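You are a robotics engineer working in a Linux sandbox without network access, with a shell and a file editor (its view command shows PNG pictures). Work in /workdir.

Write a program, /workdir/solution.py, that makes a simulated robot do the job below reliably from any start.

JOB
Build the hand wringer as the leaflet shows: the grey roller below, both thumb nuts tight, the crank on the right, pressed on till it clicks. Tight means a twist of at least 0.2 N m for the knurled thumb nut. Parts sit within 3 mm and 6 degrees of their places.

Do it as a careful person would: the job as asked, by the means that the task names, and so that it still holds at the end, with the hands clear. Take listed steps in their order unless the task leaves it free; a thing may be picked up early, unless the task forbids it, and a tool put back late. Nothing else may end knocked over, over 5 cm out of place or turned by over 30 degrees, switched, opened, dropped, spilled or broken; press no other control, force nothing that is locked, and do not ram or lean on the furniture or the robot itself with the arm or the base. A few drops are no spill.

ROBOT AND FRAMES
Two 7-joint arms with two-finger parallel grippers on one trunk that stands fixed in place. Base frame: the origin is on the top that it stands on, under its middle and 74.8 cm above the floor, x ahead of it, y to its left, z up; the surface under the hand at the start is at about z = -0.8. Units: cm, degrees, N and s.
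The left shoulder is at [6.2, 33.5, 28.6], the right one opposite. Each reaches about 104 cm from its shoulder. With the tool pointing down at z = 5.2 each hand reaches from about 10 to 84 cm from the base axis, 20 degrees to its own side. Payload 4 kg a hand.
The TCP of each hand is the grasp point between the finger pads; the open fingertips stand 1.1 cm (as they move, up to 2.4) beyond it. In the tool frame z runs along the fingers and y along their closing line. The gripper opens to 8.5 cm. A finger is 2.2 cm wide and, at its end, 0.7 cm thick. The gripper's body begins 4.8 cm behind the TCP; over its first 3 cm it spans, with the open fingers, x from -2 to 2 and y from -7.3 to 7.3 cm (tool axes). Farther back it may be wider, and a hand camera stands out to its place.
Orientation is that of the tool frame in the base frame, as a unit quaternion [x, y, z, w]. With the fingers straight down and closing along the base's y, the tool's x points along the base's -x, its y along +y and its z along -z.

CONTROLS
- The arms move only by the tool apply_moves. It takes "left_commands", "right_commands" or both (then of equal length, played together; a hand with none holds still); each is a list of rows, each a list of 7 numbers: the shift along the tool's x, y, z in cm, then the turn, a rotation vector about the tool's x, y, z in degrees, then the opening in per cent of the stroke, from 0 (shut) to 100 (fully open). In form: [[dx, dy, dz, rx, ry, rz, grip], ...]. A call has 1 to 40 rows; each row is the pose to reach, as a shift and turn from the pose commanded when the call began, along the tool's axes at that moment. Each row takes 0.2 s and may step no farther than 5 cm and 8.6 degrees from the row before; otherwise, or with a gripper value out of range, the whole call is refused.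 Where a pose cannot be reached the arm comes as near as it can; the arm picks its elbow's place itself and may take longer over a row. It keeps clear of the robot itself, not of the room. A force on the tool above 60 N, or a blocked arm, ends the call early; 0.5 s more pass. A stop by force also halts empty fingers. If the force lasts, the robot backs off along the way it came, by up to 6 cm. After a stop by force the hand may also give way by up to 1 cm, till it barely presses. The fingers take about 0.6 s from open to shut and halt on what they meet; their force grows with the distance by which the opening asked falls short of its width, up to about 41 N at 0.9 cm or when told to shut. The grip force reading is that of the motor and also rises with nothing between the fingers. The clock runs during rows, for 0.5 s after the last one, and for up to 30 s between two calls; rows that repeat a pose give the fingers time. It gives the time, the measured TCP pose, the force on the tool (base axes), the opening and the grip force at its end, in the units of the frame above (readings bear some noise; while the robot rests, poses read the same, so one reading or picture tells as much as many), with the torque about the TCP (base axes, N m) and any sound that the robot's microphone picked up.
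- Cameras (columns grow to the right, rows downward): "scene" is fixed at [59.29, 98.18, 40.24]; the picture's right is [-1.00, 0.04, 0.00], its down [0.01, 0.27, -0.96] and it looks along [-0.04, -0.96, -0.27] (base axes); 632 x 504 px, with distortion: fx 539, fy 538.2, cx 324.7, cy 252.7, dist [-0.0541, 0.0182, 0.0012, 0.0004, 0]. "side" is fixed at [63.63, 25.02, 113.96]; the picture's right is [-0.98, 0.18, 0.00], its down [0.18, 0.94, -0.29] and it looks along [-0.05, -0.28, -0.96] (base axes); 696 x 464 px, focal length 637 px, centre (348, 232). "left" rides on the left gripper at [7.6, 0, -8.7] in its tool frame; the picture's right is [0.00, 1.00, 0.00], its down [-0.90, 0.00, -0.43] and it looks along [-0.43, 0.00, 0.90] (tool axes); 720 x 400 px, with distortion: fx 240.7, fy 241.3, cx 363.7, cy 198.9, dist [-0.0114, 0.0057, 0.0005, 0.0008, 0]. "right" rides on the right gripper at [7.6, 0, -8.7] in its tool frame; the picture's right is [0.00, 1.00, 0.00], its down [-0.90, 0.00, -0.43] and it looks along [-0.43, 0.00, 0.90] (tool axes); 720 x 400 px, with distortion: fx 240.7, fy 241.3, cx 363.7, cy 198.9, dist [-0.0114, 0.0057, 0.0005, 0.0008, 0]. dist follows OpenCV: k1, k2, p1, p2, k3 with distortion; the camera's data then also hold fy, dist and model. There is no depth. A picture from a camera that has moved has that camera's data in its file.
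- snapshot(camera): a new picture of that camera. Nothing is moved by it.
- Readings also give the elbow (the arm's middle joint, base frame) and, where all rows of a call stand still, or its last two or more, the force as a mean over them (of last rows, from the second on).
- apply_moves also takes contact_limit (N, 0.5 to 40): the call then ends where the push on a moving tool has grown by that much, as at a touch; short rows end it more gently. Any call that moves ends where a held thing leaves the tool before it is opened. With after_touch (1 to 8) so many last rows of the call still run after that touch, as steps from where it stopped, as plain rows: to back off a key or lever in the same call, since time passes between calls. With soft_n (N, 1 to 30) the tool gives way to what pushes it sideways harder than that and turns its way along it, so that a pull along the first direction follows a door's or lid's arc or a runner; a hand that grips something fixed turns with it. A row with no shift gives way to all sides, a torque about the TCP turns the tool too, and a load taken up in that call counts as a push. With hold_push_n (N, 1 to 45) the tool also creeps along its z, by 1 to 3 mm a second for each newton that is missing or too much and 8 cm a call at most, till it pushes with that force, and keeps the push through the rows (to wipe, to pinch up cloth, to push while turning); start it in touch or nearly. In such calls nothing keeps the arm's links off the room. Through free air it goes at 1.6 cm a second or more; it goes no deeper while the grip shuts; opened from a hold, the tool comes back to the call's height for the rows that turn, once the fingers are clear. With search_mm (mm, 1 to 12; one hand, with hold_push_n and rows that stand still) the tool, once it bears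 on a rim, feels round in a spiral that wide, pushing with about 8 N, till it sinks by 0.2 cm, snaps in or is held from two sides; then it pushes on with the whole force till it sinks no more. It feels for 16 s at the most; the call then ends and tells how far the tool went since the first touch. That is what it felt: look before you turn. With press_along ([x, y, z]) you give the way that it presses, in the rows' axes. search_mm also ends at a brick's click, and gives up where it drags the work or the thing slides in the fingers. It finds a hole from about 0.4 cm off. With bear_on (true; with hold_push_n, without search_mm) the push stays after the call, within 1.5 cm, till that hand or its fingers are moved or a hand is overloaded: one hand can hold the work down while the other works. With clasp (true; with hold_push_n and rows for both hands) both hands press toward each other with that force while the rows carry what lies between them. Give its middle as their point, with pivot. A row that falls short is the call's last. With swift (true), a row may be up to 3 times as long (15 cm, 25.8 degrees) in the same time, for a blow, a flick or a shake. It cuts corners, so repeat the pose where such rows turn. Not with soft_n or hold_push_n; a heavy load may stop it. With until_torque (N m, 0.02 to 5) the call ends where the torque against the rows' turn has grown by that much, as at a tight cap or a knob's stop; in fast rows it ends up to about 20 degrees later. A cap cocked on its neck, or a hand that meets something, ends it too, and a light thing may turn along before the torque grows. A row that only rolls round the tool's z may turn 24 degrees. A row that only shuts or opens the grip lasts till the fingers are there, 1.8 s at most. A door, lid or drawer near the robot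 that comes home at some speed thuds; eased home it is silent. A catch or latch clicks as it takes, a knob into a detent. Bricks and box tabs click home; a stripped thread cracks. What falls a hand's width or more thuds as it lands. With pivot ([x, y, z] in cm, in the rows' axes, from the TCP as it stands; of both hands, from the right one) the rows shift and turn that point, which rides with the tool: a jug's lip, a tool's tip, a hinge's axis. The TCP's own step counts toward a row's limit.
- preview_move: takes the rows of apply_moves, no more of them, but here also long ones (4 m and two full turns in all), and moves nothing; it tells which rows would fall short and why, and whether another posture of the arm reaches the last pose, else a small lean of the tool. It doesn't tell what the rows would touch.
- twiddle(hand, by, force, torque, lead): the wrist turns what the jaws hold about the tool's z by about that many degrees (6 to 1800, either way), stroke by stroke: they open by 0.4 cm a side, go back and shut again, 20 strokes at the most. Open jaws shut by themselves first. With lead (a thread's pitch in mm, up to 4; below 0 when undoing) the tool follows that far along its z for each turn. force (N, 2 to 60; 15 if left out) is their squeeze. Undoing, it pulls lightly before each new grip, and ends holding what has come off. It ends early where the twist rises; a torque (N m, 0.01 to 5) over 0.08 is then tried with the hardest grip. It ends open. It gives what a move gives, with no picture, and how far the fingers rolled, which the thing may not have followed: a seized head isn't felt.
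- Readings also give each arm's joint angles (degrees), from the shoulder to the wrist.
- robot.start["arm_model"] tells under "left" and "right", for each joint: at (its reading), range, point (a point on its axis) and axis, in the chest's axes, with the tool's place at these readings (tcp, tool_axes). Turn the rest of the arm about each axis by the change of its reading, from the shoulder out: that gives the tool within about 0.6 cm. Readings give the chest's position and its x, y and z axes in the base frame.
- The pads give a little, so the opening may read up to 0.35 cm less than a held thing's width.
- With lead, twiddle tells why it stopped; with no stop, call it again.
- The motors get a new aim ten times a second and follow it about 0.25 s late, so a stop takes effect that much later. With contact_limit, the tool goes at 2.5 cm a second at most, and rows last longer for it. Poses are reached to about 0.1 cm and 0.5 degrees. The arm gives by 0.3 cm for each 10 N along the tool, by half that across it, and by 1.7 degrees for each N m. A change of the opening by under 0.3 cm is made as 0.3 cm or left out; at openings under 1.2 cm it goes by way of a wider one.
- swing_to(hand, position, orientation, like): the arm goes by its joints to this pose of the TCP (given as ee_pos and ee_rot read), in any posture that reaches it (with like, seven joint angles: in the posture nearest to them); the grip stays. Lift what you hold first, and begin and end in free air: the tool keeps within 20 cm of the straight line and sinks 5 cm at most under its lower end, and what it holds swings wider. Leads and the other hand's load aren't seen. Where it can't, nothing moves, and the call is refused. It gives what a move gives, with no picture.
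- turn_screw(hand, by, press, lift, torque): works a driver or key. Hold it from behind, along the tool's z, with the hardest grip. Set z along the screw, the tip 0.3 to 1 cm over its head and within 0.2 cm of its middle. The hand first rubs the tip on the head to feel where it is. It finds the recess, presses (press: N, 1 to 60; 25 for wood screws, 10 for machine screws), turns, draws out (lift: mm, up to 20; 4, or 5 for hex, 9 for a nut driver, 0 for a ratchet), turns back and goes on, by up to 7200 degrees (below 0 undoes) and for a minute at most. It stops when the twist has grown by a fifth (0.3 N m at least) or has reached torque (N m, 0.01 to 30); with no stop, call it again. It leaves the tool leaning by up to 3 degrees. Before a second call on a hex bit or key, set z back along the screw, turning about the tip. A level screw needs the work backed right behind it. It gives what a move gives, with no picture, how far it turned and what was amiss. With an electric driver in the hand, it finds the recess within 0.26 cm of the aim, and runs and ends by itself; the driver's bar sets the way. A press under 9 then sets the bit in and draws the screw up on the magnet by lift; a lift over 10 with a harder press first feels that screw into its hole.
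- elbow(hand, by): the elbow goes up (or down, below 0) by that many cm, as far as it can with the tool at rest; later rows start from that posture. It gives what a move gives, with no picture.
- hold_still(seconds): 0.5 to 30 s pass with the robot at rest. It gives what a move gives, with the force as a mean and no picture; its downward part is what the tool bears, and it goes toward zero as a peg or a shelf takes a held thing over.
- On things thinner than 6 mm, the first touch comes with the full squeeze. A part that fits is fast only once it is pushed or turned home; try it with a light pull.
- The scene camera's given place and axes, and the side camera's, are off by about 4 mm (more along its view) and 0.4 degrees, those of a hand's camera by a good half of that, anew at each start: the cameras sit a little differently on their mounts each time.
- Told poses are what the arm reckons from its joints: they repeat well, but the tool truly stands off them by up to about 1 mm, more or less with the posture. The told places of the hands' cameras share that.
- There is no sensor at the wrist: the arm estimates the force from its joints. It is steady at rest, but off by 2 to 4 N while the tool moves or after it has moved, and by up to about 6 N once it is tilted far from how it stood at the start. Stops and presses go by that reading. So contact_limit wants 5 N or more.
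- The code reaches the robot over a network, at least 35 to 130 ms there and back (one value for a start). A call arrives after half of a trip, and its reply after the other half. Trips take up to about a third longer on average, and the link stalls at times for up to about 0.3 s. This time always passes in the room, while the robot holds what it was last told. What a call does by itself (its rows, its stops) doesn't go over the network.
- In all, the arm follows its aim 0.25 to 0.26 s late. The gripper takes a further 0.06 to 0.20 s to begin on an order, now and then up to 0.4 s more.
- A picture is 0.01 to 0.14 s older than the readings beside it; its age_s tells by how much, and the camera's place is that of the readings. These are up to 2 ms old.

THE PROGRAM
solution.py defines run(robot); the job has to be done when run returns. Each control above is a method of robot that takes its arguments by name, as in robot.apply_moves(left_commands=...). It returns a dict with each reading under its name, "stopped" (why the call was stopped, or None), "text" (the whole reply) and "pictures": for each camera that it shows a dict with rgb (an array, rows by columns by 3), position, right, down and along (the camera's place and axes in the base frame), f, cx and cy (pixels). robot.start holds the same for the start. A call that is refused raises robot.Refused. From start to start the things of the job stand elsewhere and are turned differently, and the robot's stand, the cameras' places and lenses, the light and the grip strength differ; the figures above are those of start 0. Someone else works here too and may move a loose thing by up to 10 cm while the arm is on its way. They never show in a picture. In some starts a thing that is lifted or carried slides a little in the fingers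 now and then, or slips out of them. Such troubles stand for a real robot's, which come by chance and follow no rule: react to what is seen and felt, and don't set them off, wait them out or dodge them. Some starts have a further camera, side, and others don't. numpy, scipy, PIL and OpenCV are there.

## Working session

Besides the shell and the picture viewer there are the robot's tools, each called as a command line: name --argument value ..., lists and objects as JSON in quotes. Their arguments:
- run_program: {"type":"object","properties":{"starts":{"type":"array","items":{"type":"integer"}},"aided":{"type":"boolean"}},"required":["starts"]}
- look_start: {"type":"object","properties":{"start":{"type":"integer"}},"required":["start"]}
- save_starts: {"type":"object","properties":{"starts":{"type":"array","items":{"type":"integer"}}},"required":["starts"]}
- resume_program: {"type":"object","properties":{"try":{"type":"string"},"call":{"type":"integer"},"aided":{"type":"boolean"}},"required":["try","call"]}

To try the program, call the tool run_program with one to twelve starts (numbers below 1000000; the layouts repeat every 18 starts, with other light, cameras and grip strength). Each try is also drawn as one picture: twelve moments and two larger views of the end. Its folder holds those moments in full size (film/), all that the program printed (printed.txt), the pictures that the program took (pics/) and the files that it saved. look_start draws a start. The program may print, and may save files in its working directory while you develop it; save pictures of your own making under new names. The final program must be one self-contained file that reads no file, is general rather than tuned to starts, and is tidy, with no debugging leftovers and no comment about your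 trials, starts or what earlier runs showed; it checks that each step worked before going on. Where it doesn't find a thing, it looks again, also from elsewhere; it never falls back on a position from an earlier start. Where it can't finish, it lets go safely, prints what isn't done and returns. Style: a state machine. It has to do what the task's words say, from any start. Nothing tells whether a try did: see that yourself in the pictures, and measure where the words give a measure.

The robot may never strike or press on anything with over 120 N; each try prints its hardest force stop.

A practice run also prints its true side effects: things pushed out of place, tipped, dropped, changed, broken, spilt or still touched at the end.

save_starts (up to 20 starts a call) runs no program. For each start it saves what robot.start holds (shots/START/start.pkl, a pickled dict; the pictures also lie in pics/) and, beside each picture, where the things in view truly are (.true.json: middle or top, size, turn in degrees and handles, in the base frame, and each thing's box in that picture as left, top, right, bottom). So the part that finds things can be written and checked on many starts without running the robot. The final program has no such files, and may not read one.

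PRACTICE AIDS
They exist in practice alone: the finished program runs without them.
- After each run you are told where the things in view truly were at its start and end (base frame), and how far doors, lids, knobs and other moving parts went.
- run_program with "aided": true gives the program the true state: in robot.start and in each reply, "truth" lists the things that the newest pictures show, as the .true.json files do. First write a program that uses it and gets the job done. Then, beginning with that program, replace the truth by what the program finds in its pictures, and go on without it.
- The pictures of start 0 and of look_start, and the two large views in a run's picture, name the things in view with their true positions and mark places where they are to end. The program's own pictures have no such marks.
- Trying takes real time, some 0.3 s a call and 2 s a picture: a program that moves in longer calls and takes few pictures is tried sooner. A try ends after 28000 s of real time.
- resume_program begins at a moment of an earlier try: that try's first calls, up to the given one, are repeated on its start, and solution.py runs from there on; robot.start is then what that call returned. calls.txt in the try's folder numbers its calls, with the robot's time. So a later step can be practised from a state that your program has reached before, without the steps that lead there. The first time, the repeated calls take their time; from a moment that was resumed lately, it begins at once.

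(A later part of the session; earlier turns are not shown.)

View /workdir/v/a.png

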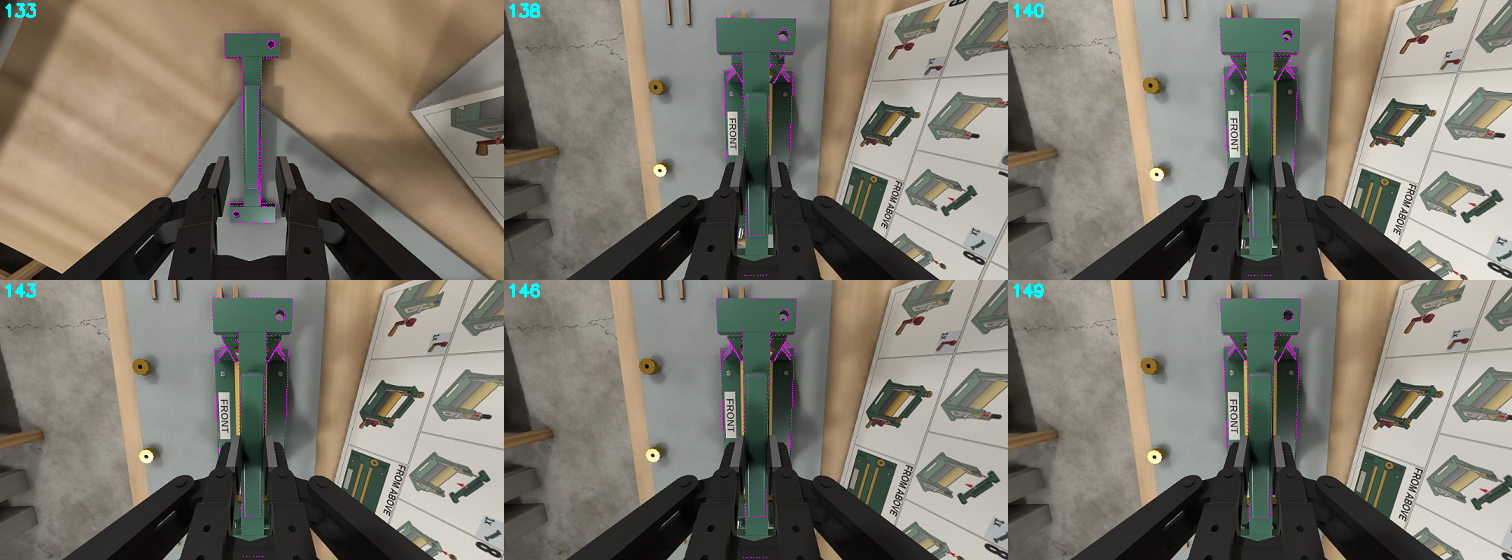

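```bash
cd /workdir && wc -l src/*.py
```

```text
   92 src/00_head.py
  162 src/10_kin.py
  113 src/20_shapes.py
   91 src/25_parts.py
  149 src/30_view.py
  202 src/35_fit.py
  103 src/38_search.py
  147 src/40_scene.py
  170 src/50_arms.py
  180 src/55_plan.py
   80 src/58_scout.py
  302 src/60_builder.py
 1791 total
```

```bash
cd /workdir && cat src/60_builder.py
```

```text
# ---------------------------------------------------------------- the state machine

class Builder:
    """Each state is a method that does one step, checks it and returns the next state."""

    PATIENCE = 12
    TOUCH = 8.0

    def __init__(self, robot):
        self.arms = Arms(robot)
        self.scene = Scene([self.arms.kinematics[hand].shoulder for hand in HANDS])
        self.planner = Planner(self.scene, self.arms)
        self.scout = Scout(self.scene, self.arms, self.planner)
        self.first_views = [self.arms.view(camera, robot.start["pictures"][camera]) for camera in (*HANDS, "scene")]
        self.seat, self.transfer, self.in_hand, self.sought = SEATS[0], None, None, None
        self.setbacks = self.jams = self.surveys = 0

    def run(self):
        state = self.find_frame
        while state:
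            try:
                state = state()
            except Setback as setback:
                print(f"{self.seat.name}: {setback}")
                self.setbacks += 1
                state = self.recover if self.setbacks < self.PATIENCE else self.give_up

    # ---- finding things

    def find_frame(self):
        if self.scene.find_frame(self.first_views):
            return self.first_survey
        self.setbacks += 3
        return self.look_elsewhere if self.setbacks < self.PATIENCE else self.give_up

    def look_elsewhere(self):
        self.first_views = []
        for hand, side in zip(HANDS, (1, -1)):
            x, y, yaw = self.arms.random.uniform((38, 18, -70), (55, 30, 70))
            obstacles = Obstacles(self.scene.fixed, [(np.eye(4), (200, 200, 27))], self.arms.body(other(hand)))
            self.arms.travel(hand, shift(x, side * y, 34) @ turn("z", yaw) @ DOWN, obstacles, hand_spheres(FULL_OPENING))
        self.first_views = [self.arms.view(camera) for camera in (*HANDS, "scene")]
        return self.find_frame

    def first_survey(self):
        """Looks over the board, and tunes the cameras' colours and mounts to what is known of it."""
        views = self.scout.survey()
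        every = views + self.first_views
        for camera in (*HANDS, "scene"):
            self.arms.gains[camera] = 128 / self.scene.board_colour([view for view in every if view.camera == camera])
        for view in every:
            view.balance(self.arms.gains[view.camera])
        calibrate([self.scene.frame, self.scene.board], [v for v in every if v.camera in HANDS], self.arms.corrections)
        self.scene.find_fixtures(every)
        self.scene.find_parts(views)
        self.surveys += 1
        return self.choose

    def survey(self):
        views = self.scout.survey()
        if not (self.scene.follow_frame(views) or self.scene.find_frame(views)):
            raise Setback("the frame is not to be seen")
        self.scene.loose = []
        self.scene.find_parts(views)
        self.surveys += 1
        if not any(thing.kind == self.seat.kind for thing in self.scene.loose):
            raise Setback("it is not to be seen")
        return self.choose

    def inspect(self):
        """Looks closely where a part was last believed to be: first at that place, then round it."""
        thing, scene = self.sought, self.scene
        x, y, z = carry(inverse(scene.frame.pose), thing.middle)
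        if abs(x) < 16 and abs(y) < 6 and z > 2.5 and thing.kind == self.seat.kind:
            if self._found_at_seat(self.scout.inspect(carry(scene.frame.pose, (self.seat.position[0], 0, 11)), 5)):
                self.sought = None
                return self.choose
        centre, views = carry(scene.frame.pose, (x, y, 1.5)), []
        for radius in (5, 14):
            views += self.scout.inspect(centre, radius)
            known = list(scene.loose)
            scene.find_parts(views, centre, radius + thing.shape.radius)
            for found in [found for found in scene.loose if found not in known]:
                if found.score < FOUND:
                    scene.loose.remove(found)
                found.score = max(found.score, SURE)
            if any(found.kind == thing.kind and found not in known for found in scene.loose):
                break
        else:
            scene.phantoms.append(thing)
        self.sought = None
        return self.choose

    def _found_at_seat(self, views):
        self.scene.follow_frame(views)
        thing = self.scene.find_at_seat(self.seat, views)
        if thing.score < FOUND:
            return False
        thing.score = SURE
        if self.scene.is_seated(self.seat, thing) and self.seat.kind not in ("nut", "crank"):
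            self._done(inverse(self.scene.frame.pose) @ thing.pose)
        else:
            self.scene.loose.append(thing)
        return True

    def choose(self):
        """Takes the leaflet's next step, once every part has been seen well enough."""
        scene = self.scene
        if len(scene.fitted) == len(SEATS):
            return self.finish
        self.seat = next(seat for seat in SEATS if seat not in scene.fitted)
        doubtful = [thing for thing in scene.loose if thing.score < SURE]
        if doubtful:
            return self._lose(doubtful[0])
        parts = [thing for thing in scene.loose if thing.kind == self.seat.kind]
        if not parts or (scene.missing() and self.surveys < 2):
            return self.survey
        parts = [thing for thing in parts if self._on_its_way(thing.pose)] or parts
        self.transfer = self.planner.plan_any(parts, self.seat)
        if np.isinf(self.transfer.cost):
            self._lose(self.transfer.thing)
            raise Setback("no hand can take it as it lies")
        return self.approach

    def _lose(self, thing):
        self.scene.loose = [known for known in self.scene.loose if known is not thing]
        self.sought, self.in_hand = thing, None
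        return self.inspect

    def _on_its_way(self, place):
        out, aside, askew = self.scene.misfit(self.seat, place)
        return out < entry_distance(self.seat) - 0.1 and aside < 0.3 and askew < 8

    # ---- picking up

    def approach(self):
        """Goes to stand off the part and looks whether, and just where, it still lies."""
        _, hand, thing, grasp, start, _, _ = self.transfer
        tool = start @ grasp.tool
        self.scout.rest(other(hand))
        self.scout.go(hand, tool @ shift(z=-Planner.STAND_OFF), self._widest_opening(tool), then=[tool, shift(z=3) @ tool])
        steps = np.linspace(-1, 1, 15)
        seen = search(thing.kind, [self.arms.view(hand)], self.scene.things(thing), [start], lattice(steps, steps, (0,)),
                      (0.5, 0.5, 0.05, 2, 2, 10), slack=2)
        if seen.score < LIKELY:
            return self._lose(thing)
        thing.pose = seen.pose
        return self.grip

    def _widest_opening(self, tool):
        around = Obstacles(self.scene.things(self.transfer.thing), self.scene.ground())
        openings = self.transfer.grasp.pinch.width + np.arange(2.0, FINGER_PLAY - 0.1, -0.3)
        gaps = [around.tool_clearance([tool, tool @ shift(z=-2)], hand_spheres(opening), 0.4).min() for opening in openings]
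        return openings[np.argmax(gaps)]

    def grip(self):
        _, hand, thing, grasp, _, _, fitting = self.transfer
        tool = thing.pose @ grasp.tool
        way_in = line(self.arms.tool(hand), [tool @ shift(z=-4.5), tool @ shift(z=-1)])
        self.arms.play(hand, way_in + line(way_in[-1], [tool], 0.25), contact_limit=self.TOUCH)
        x, y, z = (inverse(self.arms.tool(hand)) @ tool)[:3, 3]
        if np.linalg.norm([x, y, z]) < 0.35:
            self.arms.set_fingers(hand, 0)
        self._lose(thing)
        if not self._holding():
            self.planner.failures.append((hand, tool))
            raise Setback("the fingers did not close on it as expected")
        self.in_hand, self.sought, self.jams = shift(x, 0, z) @ inverse(grasp.tool), None, 0
        return self.insert if fitting and self._on_its_way(thing.pose) else self.lift

    def _holding(self):
        hand, pinch = self.transfer.hand, self.transfer.grasp.pinch
        return self.arms.asked[hand] == 0 and abs(self.arms.opening(hand) - pinch.width) < (0.35 if pinch.fitting else 0.6)

    def _held(self):
        """The held part where it is now."""
        if not self._holding():
            raise Setback("it slipped out of the fingers")
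        self.transfer.thing.pose = self.arms.tool(self.transfer.hand) @ self.in_hand
        return self.transfer.thing

    def lift(self):
        hand, part = self.transfer.hand, self._held()
        x, y, z = carry(inverse(self.scene.frame.pose) @ part.pose, part.shape.corners).T
        in_frame = ((np.abs(x) < 11.5) & (np.abs(y) < 3)).any()
        self._shift_hand(hand, UP * max((STUD_TOP + 1.5 if in_frame else 6) - z.min(), 1))
        return self.carry_over

    def _shift_hand(self, hand, offset, **options):
        """Moves straight by the offset, or by as much of it as the arm reaches."""
        tool = self.arms.tool(hand)
        for share in (1, 0.75, 0.5, 0.25):
            tools = line(tool, [shift(*(min(share, 0.2) * offset)) @ tool, shift(*(share * offset)) @ tool], 2.0)
            if self.arms.kinematics[hand].follow(self.arms.joints(hand), tools) is not None:
                break
        return self.arms.play(hand, tools, **options)

    # ---- putting in place

    def _tool_at(self, out):
        """The tool pose that holds the part so far out of its goal."""
        if not self.transfer.fitting:
            return shift(z=out) @ self.transfer.goal @ inverse(self.in_hand)
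        return self.scene.frame.pose @ shift(*(out * way_out(self.seat))) @ self.transfer.goal @ inverse(self.in_hand)

    def _measure(self):
        """Fits the held part and the frame in one picture, so that the camera's own errors cancel."""
        hand, part, pinch = self.transfer.hand, self._held(), self.transfer.grasp.pinch
        views, others = [self.arms.view(hand)], self.scene.things()
        axes = self.arms.tool(hand) @ shift(z=fingertip(pinch.width) - pinch.overlap)
        spread, steps = (0.08, 0.03, 0.06, 0.5, 1.5, 0.5), np.linspace(-1.2, 1.2, 25)
        seen = fit(part.kind, part.pose, views, others, spread, axes)
        slid = search(part.kind, views, others, axes @ lying("y", *range(-24, 25, 4)) @ inverse(axes) @ part.pose,
                      lattice(steps, (0,), steps) @ axes[:3, :3].T, (0.3, 0.03, 0.3, 0.5, 5, 0.5), axes)
        if slid.score > seen.score + 0.03 + 0.05 * np.linalg.norm(slid.middle - seen.middle):
            seen = slid
        self.in_hand = inverse(self.arms.tool(hand)) @ seen.pose
        if self.transfer.fitting and not self.scene.follow_frame(views, [seen]):
            raise Setback("the frame is not where it stood")

    def carry_over(self):
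        hand, fitting = self.transfer.hand, self.transfer.fitting
        self.scout.go(hand, self._tool_at(hover_distance(self.seat) if fitting else 3),
                      load=self._held().shape.spheres(self.in_hand), then=[self._tool_at(0)])
        self._measure()
        return self.align if fitting else self.set_down

    def set_down(self):
        hand = self.transfer.hand
        way_down = line(self.arms.tool(hand), [self._tool_at(2), self._tool_at(0.5)])
        self.arms.play(hand, way_down + line(way_down[-1], [self._tool_at(-0.08)], 0.12), contact_limit=5)
        part = self._held()
        self._let_go(hand)
        steps = np.linspace(-0.6, 0.6, 9)
        seen = search(part.kind, [self.arms.view(hand)], self.scene.things(), [self.transfer.goal], lattice(steps, steps, (0,)))
        if seen.score < FOUND:
            return self._lose(part)
        seen.score = SURE
        self.scene.loose.append(seen)
        return self.choose

    def _let_go(self, hand):
        self.in_hand = None
        self.arms.set_fingers(hand, self.arms.opening(hand) + FINGER_PLAY)
        self._shift_hand(hand, -Planner.STAND_OFF * self.arms.tool(hand)[:3, 2])

    def align(self):
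        hand, entry = self.transfer.hand, entry_distance(self.seat)
        if self.arms.move(hand, self._tool_at(hover_distance(self.seat) - 1), self._tool_at(entry + 0.5),
                          contact_limit=self.TOUCH):
            raise Setback("it touched something over its seat")
        self._measure()
        return self.insert

    def insert(self):
        """Lowers the part, slowly where it enters and where it lands, until it is felt to bear on its seat."""
        hand, entry = self.transfer.hand, entry_distance(self.seat)
        outs = np.r_[np.arange(entry + 0.5, entry - 0.6, -0.2), np.arange(entry - 0.7, 0.6, -0.5)]
        outs = np.r_[outs[outs > 0.5], np.arange(0.4, -0.45, -0.1)]
        self.arms.play(hand, [self._tool_at(out) for out in outs[outs < self._out() + 0.2]],
                       contact_limit=self.TOUCH + 4 * self.jams)
        if self._out() < 0.2:
            return self.release
        self.jams += 1
        if self.jams > 3:
            raise Setback(f"it jams {self._out():.1f} cm short of its seat")
        self._shift_hand(hand, (entry + 0.5 - self._out()) * UP)
        self._measure()
        return self.insert

    def _out(self):
        return self.scene.misfit(self.seat, self._held().pose)[0]

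    def release(self):
        hand, part = self.transfer.hand, self._held()
        self._let_go(hand)
        if not self.scene.is_seated(self.seat, self.scene.find_at_seat(self.seat, [self.arms.view(hand)])):
            return self._lose(part)
        return self._done(self.transfer.goal)

    def _done(self, place):
        self.scene.fitted[self.seat] = place
        self.setbacks = 0
        return self.choose

    # ---- trouble and the end

    def recover(self):
        return self.give_up

    def give_up(self):
        print("not done:", ", ".join(seat.name for seat in SEATS if seat not in self.scene.fitted))

    def finish(self):
        for hand in HANDS:
            self.scout.rest(hand)


def run(robot):
    Builder(robot).run()
```

```bash
cd /workdir && cat src/00_head.py src/10_kin.py src/20_shapes.py src/25_parts.py
```

```text
"""Builds the hand wringer with two arms.

Lengths are in cm, angles in degrees, forces in N. A pose is a 4 x 4 matrix. The wringer frame's own
axes are: x to the right (seen from FRONT), y to the back, z up from the board.
"""
import copy
import functools
import itertools
from collections import Counter, namedtuple

import cv2
import numpy as np
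from scipy import ndimage
from scipy.spatial import ConvexHull
from scipy.spatial.transform import Rotation

HANDS = ("left", "right")


class Setback(Exception):
    """A step did not work; the state machine looks again and tries anew."""


# ---------------------------------------------------------------- geometry

def pose(rotation=None, position=(0, 0, 0)):
    matrix = np.eye(4)
    if rotation is not None:
        matrix[:3, :3] = rotation
    matrix[:3, 3] = position
    return matrix


def shift(x=0.0, y=0.0, z=0.0):
    return pose(None, (x, y, z))


def turn(axis, degrees):
    i, j = {"x": (1, 2), "y": (2, 0), "z": (0, 1)}[axis]
    c, s = np.cos(np.radians(degrees)), np.sin(np.radians(degrees))
    matrix = np.eye(4)
    matrix[i, i], matrix[i, j], matrix[j, i], matrix[j, j] = c, -s, s, c
    return matrix


def nudge(step):
    """The pose made of a shift and a rotation vector in radians."""
    return pose(cv2.Rodrigues(np.array(step[3:], float))[0], step[:3])


def inverse(matrix):
    return np.linalg.inv(matrix)


def carry(matrix, points):
    return np.asarray(points, float) @ matrix[:3, :3].T + matrix[:3, 3]


def unit(vectors):
    vectors = np.asarray(vectors, float)
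    return vectors / np.maximum(np.linalg.norm(vectors, axis=-1, keepdims=True), 1e-12)


def rotation_vector(matrix):
    return Rotation.from_matrix(matrix[..., :3, :3]).as_rotvec()


def apart(a, b):
    """Distance and angle between two poses."""
    cosine = (np.trace(a[:3, :3].T @ b[:3, :3]) - 1) / 2
    return np.linalg.norm(a[:3, 3] - b[:3, 3]), np.degrees(np.arccos(np.clip(cosine, -1, 1)))


def lean(matrix):
    """Angle between a pose's z axis and the vertical."""
    return np.degrees(np.arccos(np.clip(matrix[2, 2], -1, 1)))


def line(start, ends, step=4.5, swivel=8.0):
    """Poses along straight lines from start through each of ends."""
    poses = []
    for end in ends:
        distance, angle = apart(start, end)
        count = int(max(1, np.ceil(distance / step), np.ceil(angle / swivel)))
        spin = rotation_vector(inverse(start) @ end)
        for share in np.arange(1, count + 1) / count:
            between = start @ nudge([0, 0, 0, *(spin * share)])
            between[:3, 3] = start[:3, 3] + share * (end[:3, 3] - start[:3, 3])
            poses.append(between)
        start = end
    return poses


# ---------------------------------------------------------------- arm and gripper models

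FULL_OPENING = 8.5


def fingertip(opening):
    """How far the fingertips stand beyond the TCP; they swing on parallel links."""
    return np.sqrt(5.75 ** 2 - (3.7 - (FULL_OPENING - opening) / 2) ** 2) - 3.3


def hand_spheres(opening):
    """Spheres (x, y, z, radius) in the tool frame that cover fingers, palm, camera and wrist."""
    half, tip = opening / 2, fingertip(opening)
    crank = np.radians(39 - 46 * opening / FULL_OPENING)
    knuckle = np.array([3.06 + 3.17 * np.cos(crank), -8.4 + 3.17 * np.sin(crank)])
    heel = np.array([half + 2.4, tip - 5.2])
    quarter = [(x, half + radius, tip - back, radius) for x in (0.25, 0.75)
               for back, radius in ((0.33, 0.36), (0.9, 0.38), (1.5, 0.42), (2.2, 0.48), (3.0, 0.55))]
    quarter += [(0.8, half + 1.0, tip - 4.5, 1.0), (1.1, half / 2 + 1.0, tip - 6.8, 0.9), (1.8, 2.0, -8.6, 2.2)]
    quarter += [(0.6, *(heel + share * (knuckle - heel)), 0.95) for share in (0, 0.33, 0.67, 1)]
    spheres = [(sx * x, sy * y, z, r) for x, y, z, r in quarter for sx in (-1, 1) for sy in (-1, 1)]
    spheres += [(x, y, z, 1.9) for x, z in ((7.2, -10.4), (9.1, -9.5)) for y in (-1.0, 1.0)]
    spheres += [(0, 0, z, 4.7) for z in (-13, -17, -22, -27)]
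    spheres += [(5.6, y, -15.8, 2.8) for y in (-3, 0, 3)] + [(4.5, 0, -19, 3.0), (0, 0, -31, 6.0)]
    return np.array(spheres)


class Kinematics:
    """One seven-joint arm: shoulder, elbow and wrist, with the joints' axes along z and y by turns."""

    def __init__(self, model, chest):
        self.limits = np.array(model["range"], float)
        self.points, self.axes = np.zeros((7, 3)), np.zeros((7, 3))
        moved = chest
        for i, (point, axis, at) in enumerate(zip(model["point"], model["axis"], model["at"])):
            self.points[i], self.axes[i] = carry(moved, point), moved[:3, :3] @ unit(axis)
            back = nudge([0, 0, 0, *(unit(axis) * np.radians(-at))])
            moved = moved @ shift(*point) @ back @ inverse(shift(*point))
        self.home = moved @ pose(Rotation.from_matrix(np.array(model["tool_axes"]).T).as_matrix(), model["tcp"])
        self.skews = np.cross(np.eye(3), self.axes[:, None, :])
        self.signs = np.sign(self.axes.sum(axis=1))
        self.shoulder = np.array([*self.points[0, :2], self.points[1, 2]])
        self.upper, self.fore, self.hand = np.diff([*self.points[[1, 3, 5], 2], self.home[2, 3]])

    def forward(self, joints):
        """Tool poses, and the joints' points and axes, for rows of joint angles."""
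        angles = np.radians(np.atleast_2d(joints))[:, :, None, None]
        links = np.zeros((len(angles), 7, 4, 4))
        links[..., :3, :3] = np.eye(3) + np.sin(angles) * self.skews + (1 - np.cos(angles)) * (self.skews @ self.skews)
        links[..., :3, 3] = self.points - (links[..., :3, :3] @ self.points[..., None])[..., 0]
        links[..., 3, 3] = 1
        for i in range(1, 7):
            links[:, i] = links[:, i - 1] @ links[:, i]
        points = (links[..., :3, :3] @ self.points[..., None])[..., 0] + links[..., :3, 3]
        return links[:, 6] @ self.home, points, (links[..., :3, :3] @ self.axes[..., None])[..., 0]

    def slack(self, joints):
        """Degrees left to the nearest joint end; a nearly straight elbow counts as an end."""
        room = np.minimum(joints - self.limits[:, 0], self.limits[:, 1] - joints).min(axis=-1)
        return np.minimum(room, (joints[..., 3] - 12) / 1.5)

    def postures(self, tools, swivels=(0, -25, 25, -50, 50)):
        """Near-exact joint angles (tool, posture, joint) and each posture's awkwardness."""
        tools = np.reshape(tools, (-1, 4, 4))
        reach = tools[:, :3, 3] - self.hand * tools[:, :3, 2] - self.shoulder
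        length = np.minimum(np.linalg.norm(reach, axis=1), self.upper + self.fore - 1e-3)[:, None, None]
        along = unit(reach)[:, None]
        side = unit(np.cross([0, 0, 1], along))
        swivel = np.radians(swivels)[None, :, None]
        out = np.cos(swivel) * np.cross(along, side) + np.sin(swivel) * side
        cosine = np.clip((length ** 2 + self.upper ** 2 - self.fore ** 2) / (2 * length * self.upper), -1, 1)
        upper = cosine * along + np.sqrt(1 - cosine ** 2) * out
        fore = unit(length * along - self.upper * upper)
        hinge = np.cross(out, along)
        bend = np.arccos(np.clip((upper * fore).sum(-1, keepdims=True), -1, 1))
        upper_axes, fore_axes = (np.stack([np.cross(hinge, z), hinge, z], axis=-1) for z in (upper, fore))
        wrist_axes = np.swapaxes(fore_axes, -1, -2) @ (tools[:, :3, :3] @ self.home[:3, :3].T)[:, None]
        found, awkward = [], []
        for shoulder_way, wrist_way in itertools.product((1, -1), repeat=2):
            found.append(np.concatenate([self._zyz(upper_axes, shoulder_way), bend,
                                         self._zyz(wrist_axes, wrist_way)], axis=-1))
            rolled = np.degrees(np.abs(found[-1][..., [2, 4]]))
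            awkward.append(np.abs(swivels) / 25 + np.maximum(rolled - 90, 0).sum(-1) / 20)
        return np.degrees(np.concatenate(found, axis=1)) * self.signs, np.concatenate(awkward, axis=1)

    @staticmethod
    def _zyz(axes, way):
        return np.stack([np.arctan2(way * axes[..., 1, 2], way * axes[..., 0, 2]),
                         way * np.arccos(np.clip(axes[..., 2, 2], -1, 1)),
                         np.arctan2(way * axes[..., 2, 1], -way * axes[..., 2, 0])], axis=-1)

    def strain(self, tools):
        """A cost for each tool pose: near 0 where it is easily reached, infinite where it is not."""
        joints, awkward = self.postures(tools)
        slack = self.slack(joints)
        return np.where(slack > 3, awkward + np.maximum(15 - slack, 0) / 4, np.inf).min(axis=1)

    def follow(self, joints, tools):
        """The postures that the arm takes along a row of tool poses, or None where it would fall short."""
        joints, taken = np.array(joints, float), []
        for tool in tools:
            for _ in range(10):
                (now,), (points,), (axes,) = self.forward(joints)
                twist = tool[:3, :3] @ now[:3, :3].T
                error = np.r_[(tool[:3, 3] - now[:3, 3]) / 100, (twist - twist.T)[[2, 0, 1], [1, 2, 0]] / 2]
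                if np.abs(error).max() < 1e-3:
                    break
                jacobian = np.vstack([np.cross(axes, now[:3, 3] - points).T / 100, axes.T])
                step = np.degrees(jacobian.T @ np.linalg.solve(jacobian @ jacobian.T + 1e-5 * np.eye(6), error))
                joints = joints + step * min(1.0, 8 / np.abs(step).max())
            else:
                return None
            taken.append(joints)
        taken = np.array(taken)
        return taken if (self.slack(taken) > min(0.5, self.slack(taken[0]) - 0.1)).all() else None

    def spheres(self, joints, on_tool):
        """Centres (posture, sphere, xyz) and radii of spheres over the links and what rides on the tool."""
        tools, points, _ = self.forward(joints)
        links = [points[:, a] + share * (points[:, b] - points[:, a])
                 for a, b in ((1, 3), (3, 5)) for share in (0.2, 0.4, 0.6, 0.8, 1.0)][1:]
        centres = on_tool[:, :3] @ np.swapaxes(tools[:, :3, :3], 1, 2) + tools[:, None, :3, 3]
        return np.concatenate([centres, np.stack(links, axis=1)], axis=1), np.r_[on_tool[:, 3], [5.5] * len(links)]


class Obstacles:
    """Things, boxes (a pose and half sizes) and spheres that a moving arm has to keep clear of."""

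    def __init__(self, things=(), boxes=(), spheres=()):
        self.boxes = [(inverse(t.pose @ shift(*t.shape.middle)), t.shape.high - t.shape.middle, 0.0, t.shape)
                      for t in things]
        self.boxes += [(inverse(place), np.asarray(half, float), 0.0, None) for place, half in boxes]
        self.boxes += [(shift(-x, -y, -z), np.zeros(3), radius, None) for x, y, z, radius in spheres]

    def clearance(self, centres, radii, enough=3.0):
        """The least gap, up to enough, for each set of spheres."""
        least = np.full(len(centres), float(enough))
        middles = centres.mean(axis=1)
        spread = (np.linalg.norm(centres - middles[:, None], axis=-1) + radii).max(axis=1)
        for into, half, rounding, shape in self.boxes:
            near = np.flatnonzero(self._gap(carry(into, middles), half) - rounding - spread < least)
            if len(near):
                local, sizes = carry(into, centres[near].reshape(-1, 3)), np.tile(radii, len(near)) + rounding
                gaps = self._gap(local, half) - sizes
                close = gaps < enough
                if shape is not None and close.any():
                    gaps[close] = shape.distances(local[close] + shape.middle) - sizes[close]
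                least[near] = np.minimum(least[near], gaps.reshape(len(near), -1).min(axis=1))
        return least

    def tool_clearance(self, tools, spheres, enough=3.0):
        tools = np.reshape(tools, (-1, 4, 4))
        centres = spheres[:, :3] @ np.swapaxes(tools[:, :3, :3], 1, 2) + tools[:, None, :3, 3]
        return self.clearance(centres, spheres[:, 3], enough)

    @staticmethod
    def _gap(points, half):
        x, y, z = (np.abs(points) - half).T
        outside = np.sqrt(np.maximum(x, 0) ** 2 + np.maximum(y, 0) ** 2 + np.maximum(z, 0) ** 2)
        return outside + np.minimum(np.maximum(np.maximum(x, y), z), 0)


# ---------------------------------------------------------------- shapes

def box(xs, ys, zs):
    """Corners of a box; a single number stands for a span from minus to plus that."""
    return np.array(list(itertools.product(*[(-s, s) if np.isscalar(s) else s for s in (xs, ys, zs)])), float)


def lathe(axis, profile, at=(0, 0, 0), sides=24):
    """Corners of a turned solid; the profile lists (place along the axis, radius)."""
    angles = np.arange(sides) * 2 * np.pi / sides
    rings = [np.c_[r * np.cos(angles), r * np.sin(angles), np.full(sides, along)] for along, r in profile]
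    return np.roll(np.vstack(rings), {"z": 0, "x": 1}[axis], axis=1) + at


def mirrored(corners, axes):
    flips = itertools.product(*[(1, -1) if axis in axes else (1,) for axis in "xyz"])
    return [np.vstack(corners) * flip for flip in flips]


class Shape:
    """A rigid thing as a union of convex solids, with sample points along its edges and over its faces."""

    def __init__(self, painted, holes=(), spacing=0.25):
        self.paints = [paint for paint, solids in painted.items() for _ in solids]
        self.solids = [solid for solids in painted.values() for solid in solids]
        self.corners = np.vstack(self.solids)
        self.low, self.high = self.corners.min(axis=0), self.corners.max(axis=0)
        self.middle, self.radius = (self.low + self.high) / 2, np.linalg.norm(self.high - self.low) / 2
        hulls = [ConvexHull(solid) for solid in self.solids]
        planes = [np.unique(hull.equations.round(5), axis=0) for hull in hulls]
        self.planes = np.vstack(planes).astype(np.float32)
        self.first_plane = np.cumsum([0] + [len(p) for p in planes[:-1]])
        main = [i for i, paint in enumerate(self.paints) if paint == self.paints[0]]
        area, random = sum(hulls[i].area for i in main), np.random.default_rng(0)
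        self.inner = np.vstack([random.dirichlet(np.full(len(self.solids[i]), 2.5 / len(self.solids[i])),
                                                 round(60 * hulls[i].area / area)) @ self.solids[i] for i in main])
        samples = np.array([(*sample, [index, length, 0]) for index, hull in enumerate(hulls)
                            for *sample, length in self._edges(hull, spacing)])
        points, _, normal_a, normal_b, _ = np.swapaxes(samples, 0, 1)
        buried = [self.contains(points + 0.02 * a - 0.01 * unit(b - (a * b).sum(1)[:, None] * a))
                  for a, b in ((normal_a, normal_b), (normal_b, normal_a))]
        samples = list(samples[~(buried[0] | buried[1])])
        for ring, normal in holes:
            more = [-1, np.linalg.norm(ring[1] - ring[0]), 0]
            samples += [(p, unit(np.cross(normal, p - ring.mean(axis=0))), normal, normal, more) for p in ring]
        self.points, self.tangents, self.normal_a, self.normal_b, more = np.swapaxes(np.array(samples), 0, 1)
        self.owner, self.lengths = more[:, 0].astype(int), more[:, 1]
        self.sharp = ((self.normal_a * self.normal_b).sum(1) < 0.5) | (self.owner < 0)
        scattered, gaps = [], np.full(len(self.points), np.inf)
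        while gaps.max() > 0.3 + 0.1 * self.radius:
            scattered.append(self.points[gaps.argmax()])
            gaps = np.minimum(gaps, np.linalg.norm(self.points - scattered[-1], axis=1))
        self.scattered = np.array(scattered)

    def spheres(self, place):
        """Small spheres (x, y, z, radius) scattered over the shape's edges."""
        return np.c_[carry(place, self.scattered), np.full(len(self.scattered), 0.2)]

    @staticmethod
    def _edges(hull, spacing):
        for face, neighbours in enumerate(hull.neighbors):
            for corner, other in enumerate(neighbours):
                normal_a, normal_b = hull.equations[[face, other], :3]
                if other > face and normal_a @ normal_b < 0.9999:
                    a, b = hull.points[np.delete(hull.simplices[face], corner)]
                    count = max(1, round(np.linalg.norm(b - a) / spacing))
                    for share in (np.arange(count) + 0.5) / count:
                        yield a + share * (b - a), unit(b - a), normal_a, normal_b, np.linalg.norm(b - a) / count

    def depths(self, points):
        """How far each point lies outside each solid's planes."""
        return np.maximum.reduceat(points @ self.planes[:, :3].T + self.planes[:, 3], self.first_plane, axis=1)

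    def distances(self, points):
        """A close lower bound on each point's distance from the shape."""
        boxed = [np.linalg.norm(points - np.clip(points, s.min(axis=0), s.max(axis=0)), axis=1) for s in self.solids]
        depths = self.depths(points)
        return np.where(depths > 0, np.maximum(depths, np.transpose(boxed)), depths).min(axis=1)

    def contains(self, points):
        return self.depths(points).min(axis=1) < 0

    def entry(self, eye, points):
        """Where rays from the eye through the points enter the shape (1 is at the point), and in which solid."""
        rays = (points - eye).astype(np.float32)
        first, solid = np.full(len(rays), np.inf), np.zeros(len(rays), int)
        aside = (self.middle - eye) @ (self.middle - eye) - (unit(rays) @ (self.middle - eye)) ** 2
        near = np.flatnonzero(aside < self.radius ** 2)
        if len(near):
            rate = self.planes[:, :3] @ rays[near].T
            rate[rate == 0] = 1e-9
            meet = -(self.planes @ np.float32([*eye, 1]))[:, None] / rate
            enter, leave = np.where(rate < 0, meet, 0), np.where(rate > 0, meet, np.inf)
            spans = list(zip(self.first_plane, [*self.first_plane[1:], None]))
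            enter = np.array([enter[a:b].max(axis=0) for a, b in spans])
            enter[enter >= np.array([leave[a:b].min(axis=0) for a, b in spans])] = np.inf
            first[near], solid[near] = enter.min(axis=0), enter.argmin(axis=0)
        return first, solid

    def hides(self, eye, points):
        return self.entry(eye, points)[0] < 1 - 0.03 / np.linalg.norm(points - eye, axis=1)

    def edges_seen(self, eye, most):
        """Indices of edge samples that show from the eye, which lie on a solid's outline, and the thinning."""
        rays = eye - self.points
        front_a, front_b = (rays * self.normal_a).sum(1) > 0, (rays * self.normal_b).sum(1) > 0
        seen = np.flatnonzero((front_a != front_b) | (front_a & self.sharp))
        thinning = len(seen) // most + 1
        seen = seen[::thinning]
        seen = seen[~self.hides(eye, self.points[seen] + 0.01 * (self.normal_a[seen] + self.normal_b[seen]))]
        return seen, (front_a != front_b)[seen], thinning


# ---------------------------------------------------------------- the wringer

POST_X, STUD_Y, POST_TOP, STUD_TOP = 9.5, 1.95, 13.9, 15.6
BOARD_HALF, BOARD_THICKNESS = np.array([36.95, 15.95]), 0.9
FRAME_ON_BOARD = shift(0, 4, 0)
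UP = np.array([0, 0, 1.0])


def roller_shape(paint, right_end):
    return Shape({paint: [lathe("x", [(-7.8, 1.8), (-7.6, 2), (7.6, 2), (7.8, 1.8)], sides=32)],
                  "steel": [lathe("x", [(-8.2, 0.9), (8.2, 0.9)], sides=16),
                            lathe("x", [(-10.72, 0.6), (right_end, 0.6)], sides=16)]}, spacing=0.4)


SHAPES = {
    "board": Shape({"board": [box(*BOARD_HALF, (-BOARD_THICKNESS, 0))]}, spacing=1.5),
    "leaflet": Shape({"white": [np.vstack([box(21.1, (-9.5, -9.3), (0,)), box(21.1, (5.5, 5.7), (26.4,))])]},
                     spacing=1.2),
    "frame": Shape({"green": [box(11, 6, (0.15, 0.93))]
                    + mirrored([box((8.8, 10.2), (1.26, 2.65), (0.9, POST_TOP))], "xy")
                    + mirrored([box((8.8, 10.2), 1.3, (0.9, 2.2))], "x")
                    + mirrored([box((9.14, 9.86), (2.6, 5.5), (0.9,)), box((9.14, 9.86), (2.6,), (9.4,))], "xy"),
                    "steel": [lathe("z", [(POST_TOP - 0.02, 0.28), (STUD_TOP, 0.28)], (s * POST_X, -s * STUD_Y, 0), 12)
                              for s in (-1, 1)]}, spacing=0.35),
    "liner": Shape({"white": mirrored([box((0.75, 1.15), (0.63, 1.7), (0.35, 7.85)), box((0.86, 1.15), (0.63, 1.7), (0,)),
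                                       box((0.75, 1.05), (0.7, 1.7), (8.2,))], "xy")
                    + mirrored([box(0.8, (0.63, 1.2), (0.35, 7.85)), box(0.8, (0.7, 1.2), (8.2,)),
                                box(0.9, (0.63, 1.08), (0,))], "y")
                    + [box(1.15, 0.65, (0, 1.2))]}, spacing=0.3),
    "block": Shape({"gold": [box(0.69, 0.58, (0, 1.9)), box(0.77, 1.2, (1.87, 3.08)),
                             lathe("z", [(3.0, 0.475), (4.85, 0.475), (5, 0.41)], sides=16)]
                    + mirrored([box((0.75, 1.15), 1.7, (2.12, 2.83)), box((0.86, 1.15), 1.7, (1.87,)),
                                box((0.75, 1.05), 1.7, (3.08,))], "x")}, spacing=0.18),
    "spring": Shape({"coil": [lathe("z", [(0.03, 0.88), (2.17, 0.88)], sides=32)]}, spacing=0.15,
                    holes=[(lathe("z", [(z, 0.58)]), way * UP) for z, way in ((0.03, -1), (2.17, 1))]),
    "nut": Shape({"gold": [lathe("z", [(0.6, 1.24), (1.68, 1.24)], sides=36), lathe("z", [(0, 0.71), (0.62, 0.71)])]},
                 holes=[(lathe("z", [(1.68, 0.29)], sides=16), UP), (lathe("z", [(0, 0.38)], sides=16), -UP)],
                 spacing=0.16),
    "bar": Shape({"green": [box(8.42, 1.0, (0, 0.78)), box(5.2, 0.79, (0.76, 2.32))]
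                  + mirrored([box((8.4, 10.6), 2.8, (0, 0.78))], "x")}, spacing=0.3,
                 holes=[(lathe("z", [(z, 0.35)], (s * POST_X, -s * STUD_Y, 0)), way * UP)
                        for s in (-1, 1) for z, way in ((0, -1), (0.78, 1))]),
    "grey roller": roller_shape("slate", 10.72),
    "yellow roller": roller_shape("gold", 12.75),
    "crank": Shape({"red": [lathe("x", [(0, 1.17), (2.18, 1.17)], sides=32),
                            np.vstack([box((0, 0.77), 0.75, (-0.5,)),
                                       lathe("x", [(0, 0.78), (0.77, 0.78)], (0, 0, -5.55), 12)])],
                    "wood": [lathe("x", [(0.75, 0.58), (4.2, 0.93), (5.7, 0.8)], (0, 0, -5.55), 16)]},
                   holes=[(lathe("x", [(0, 0.76)]), np.array([-1.0, 0, 0]))], spacing=0.2),
    "floor": Shape({"white": [box(90, (-90, -20), (-1.2, -1))]}, spacing=30),
    "column": Shape({"white": [lathe("z", [(0, 5.0), (33, 5.0)], sides=12), box(5.6, 5.6, (-1, 0.3))]}, spacing=5),
    "mast": Shape({"white": [lathe("z", [(-1, 5.6), (8, 5.6)], sides=12), box((-9, 7.5), 4, (8, 12)),
                             box((-5, 2), 2, (12, 90))]}, spacing=5),
    "pad strip": Shape({"board": [box((1.09, 1.1), 0.26, (-3.78, -0.38))]}, spacing=0.1),
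    "holder": Shape({"wood": mirrored([box(1.4, (0.78, 1.58), (0, 2.1))], "y")}),
}
SPIN_AXIS = {"spring": 2, "nut": 2, "grey roller": 0, "yellow roller": 0}

# Where each part belongs in the frame's axes, in the leaflet's order, and the height at which it starts to go in.
Seat = namedtuple("Seat", "name kind position entry")
SIDES = (("left", -1), ("right", 1))
SEATS = (
    *(Seat(f"{name} liner", "liner", (side * POST_X, 0, 2.2), POST_TOP) for name, side in SIDES),
    Seat("grey roller", "grey roller", (0, 0, 4.0), POST_TOP + 0.6),
    Seat("yellow roller", "yellow roller", (0, 0, 8.0), POST_TOP + 0.6),
    *(Seat(f"{name} pressure block", "block", (side * POST_X, 0, 8.6), POST_TOP - 1.0) for name, side in SIDES),
    *(Seat(f"{name} spring", "spring", (side * POST_X, 0, 11.68), 13.6) for name, side in SIDES),
    Seat("top bar", "bar", (0, 0, POST_TOP), STUD_TOP),
    *(Seat(f"{name} thumb nut", "nut", (side * POST_X, -side * STUD_Y, 14.7), STUD_TOP) for name, side in SIDES),
    Seat("crank", "crank", (10.85, 0, 8.0), 12.8),
)


def seated_poses(seat):
    """A part's poses in its seat; the crank goes on with its arm pointing any way."""
    return [shift(*seat.position) @ turn("x", angle) for angle in range(0, 360 if seat.kind == "crank" else 1, 15)]


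def way_out(seat):
    """The direction, in the frame's axes, from which a part goes to its seat."""
    return np.array([1.0, 0, 0]) if seat.kind == "crank" else UP


def hover_distance(seat):
    """How far from its seat a part is clear of the whole frame."""
    return 4.5 if seat.kind == "crank" else STUD_TOP + 2.2 - seat.position[2]


def entry_distance(seat):
    return seat.entry - seat.position @ way_out(seat)
```

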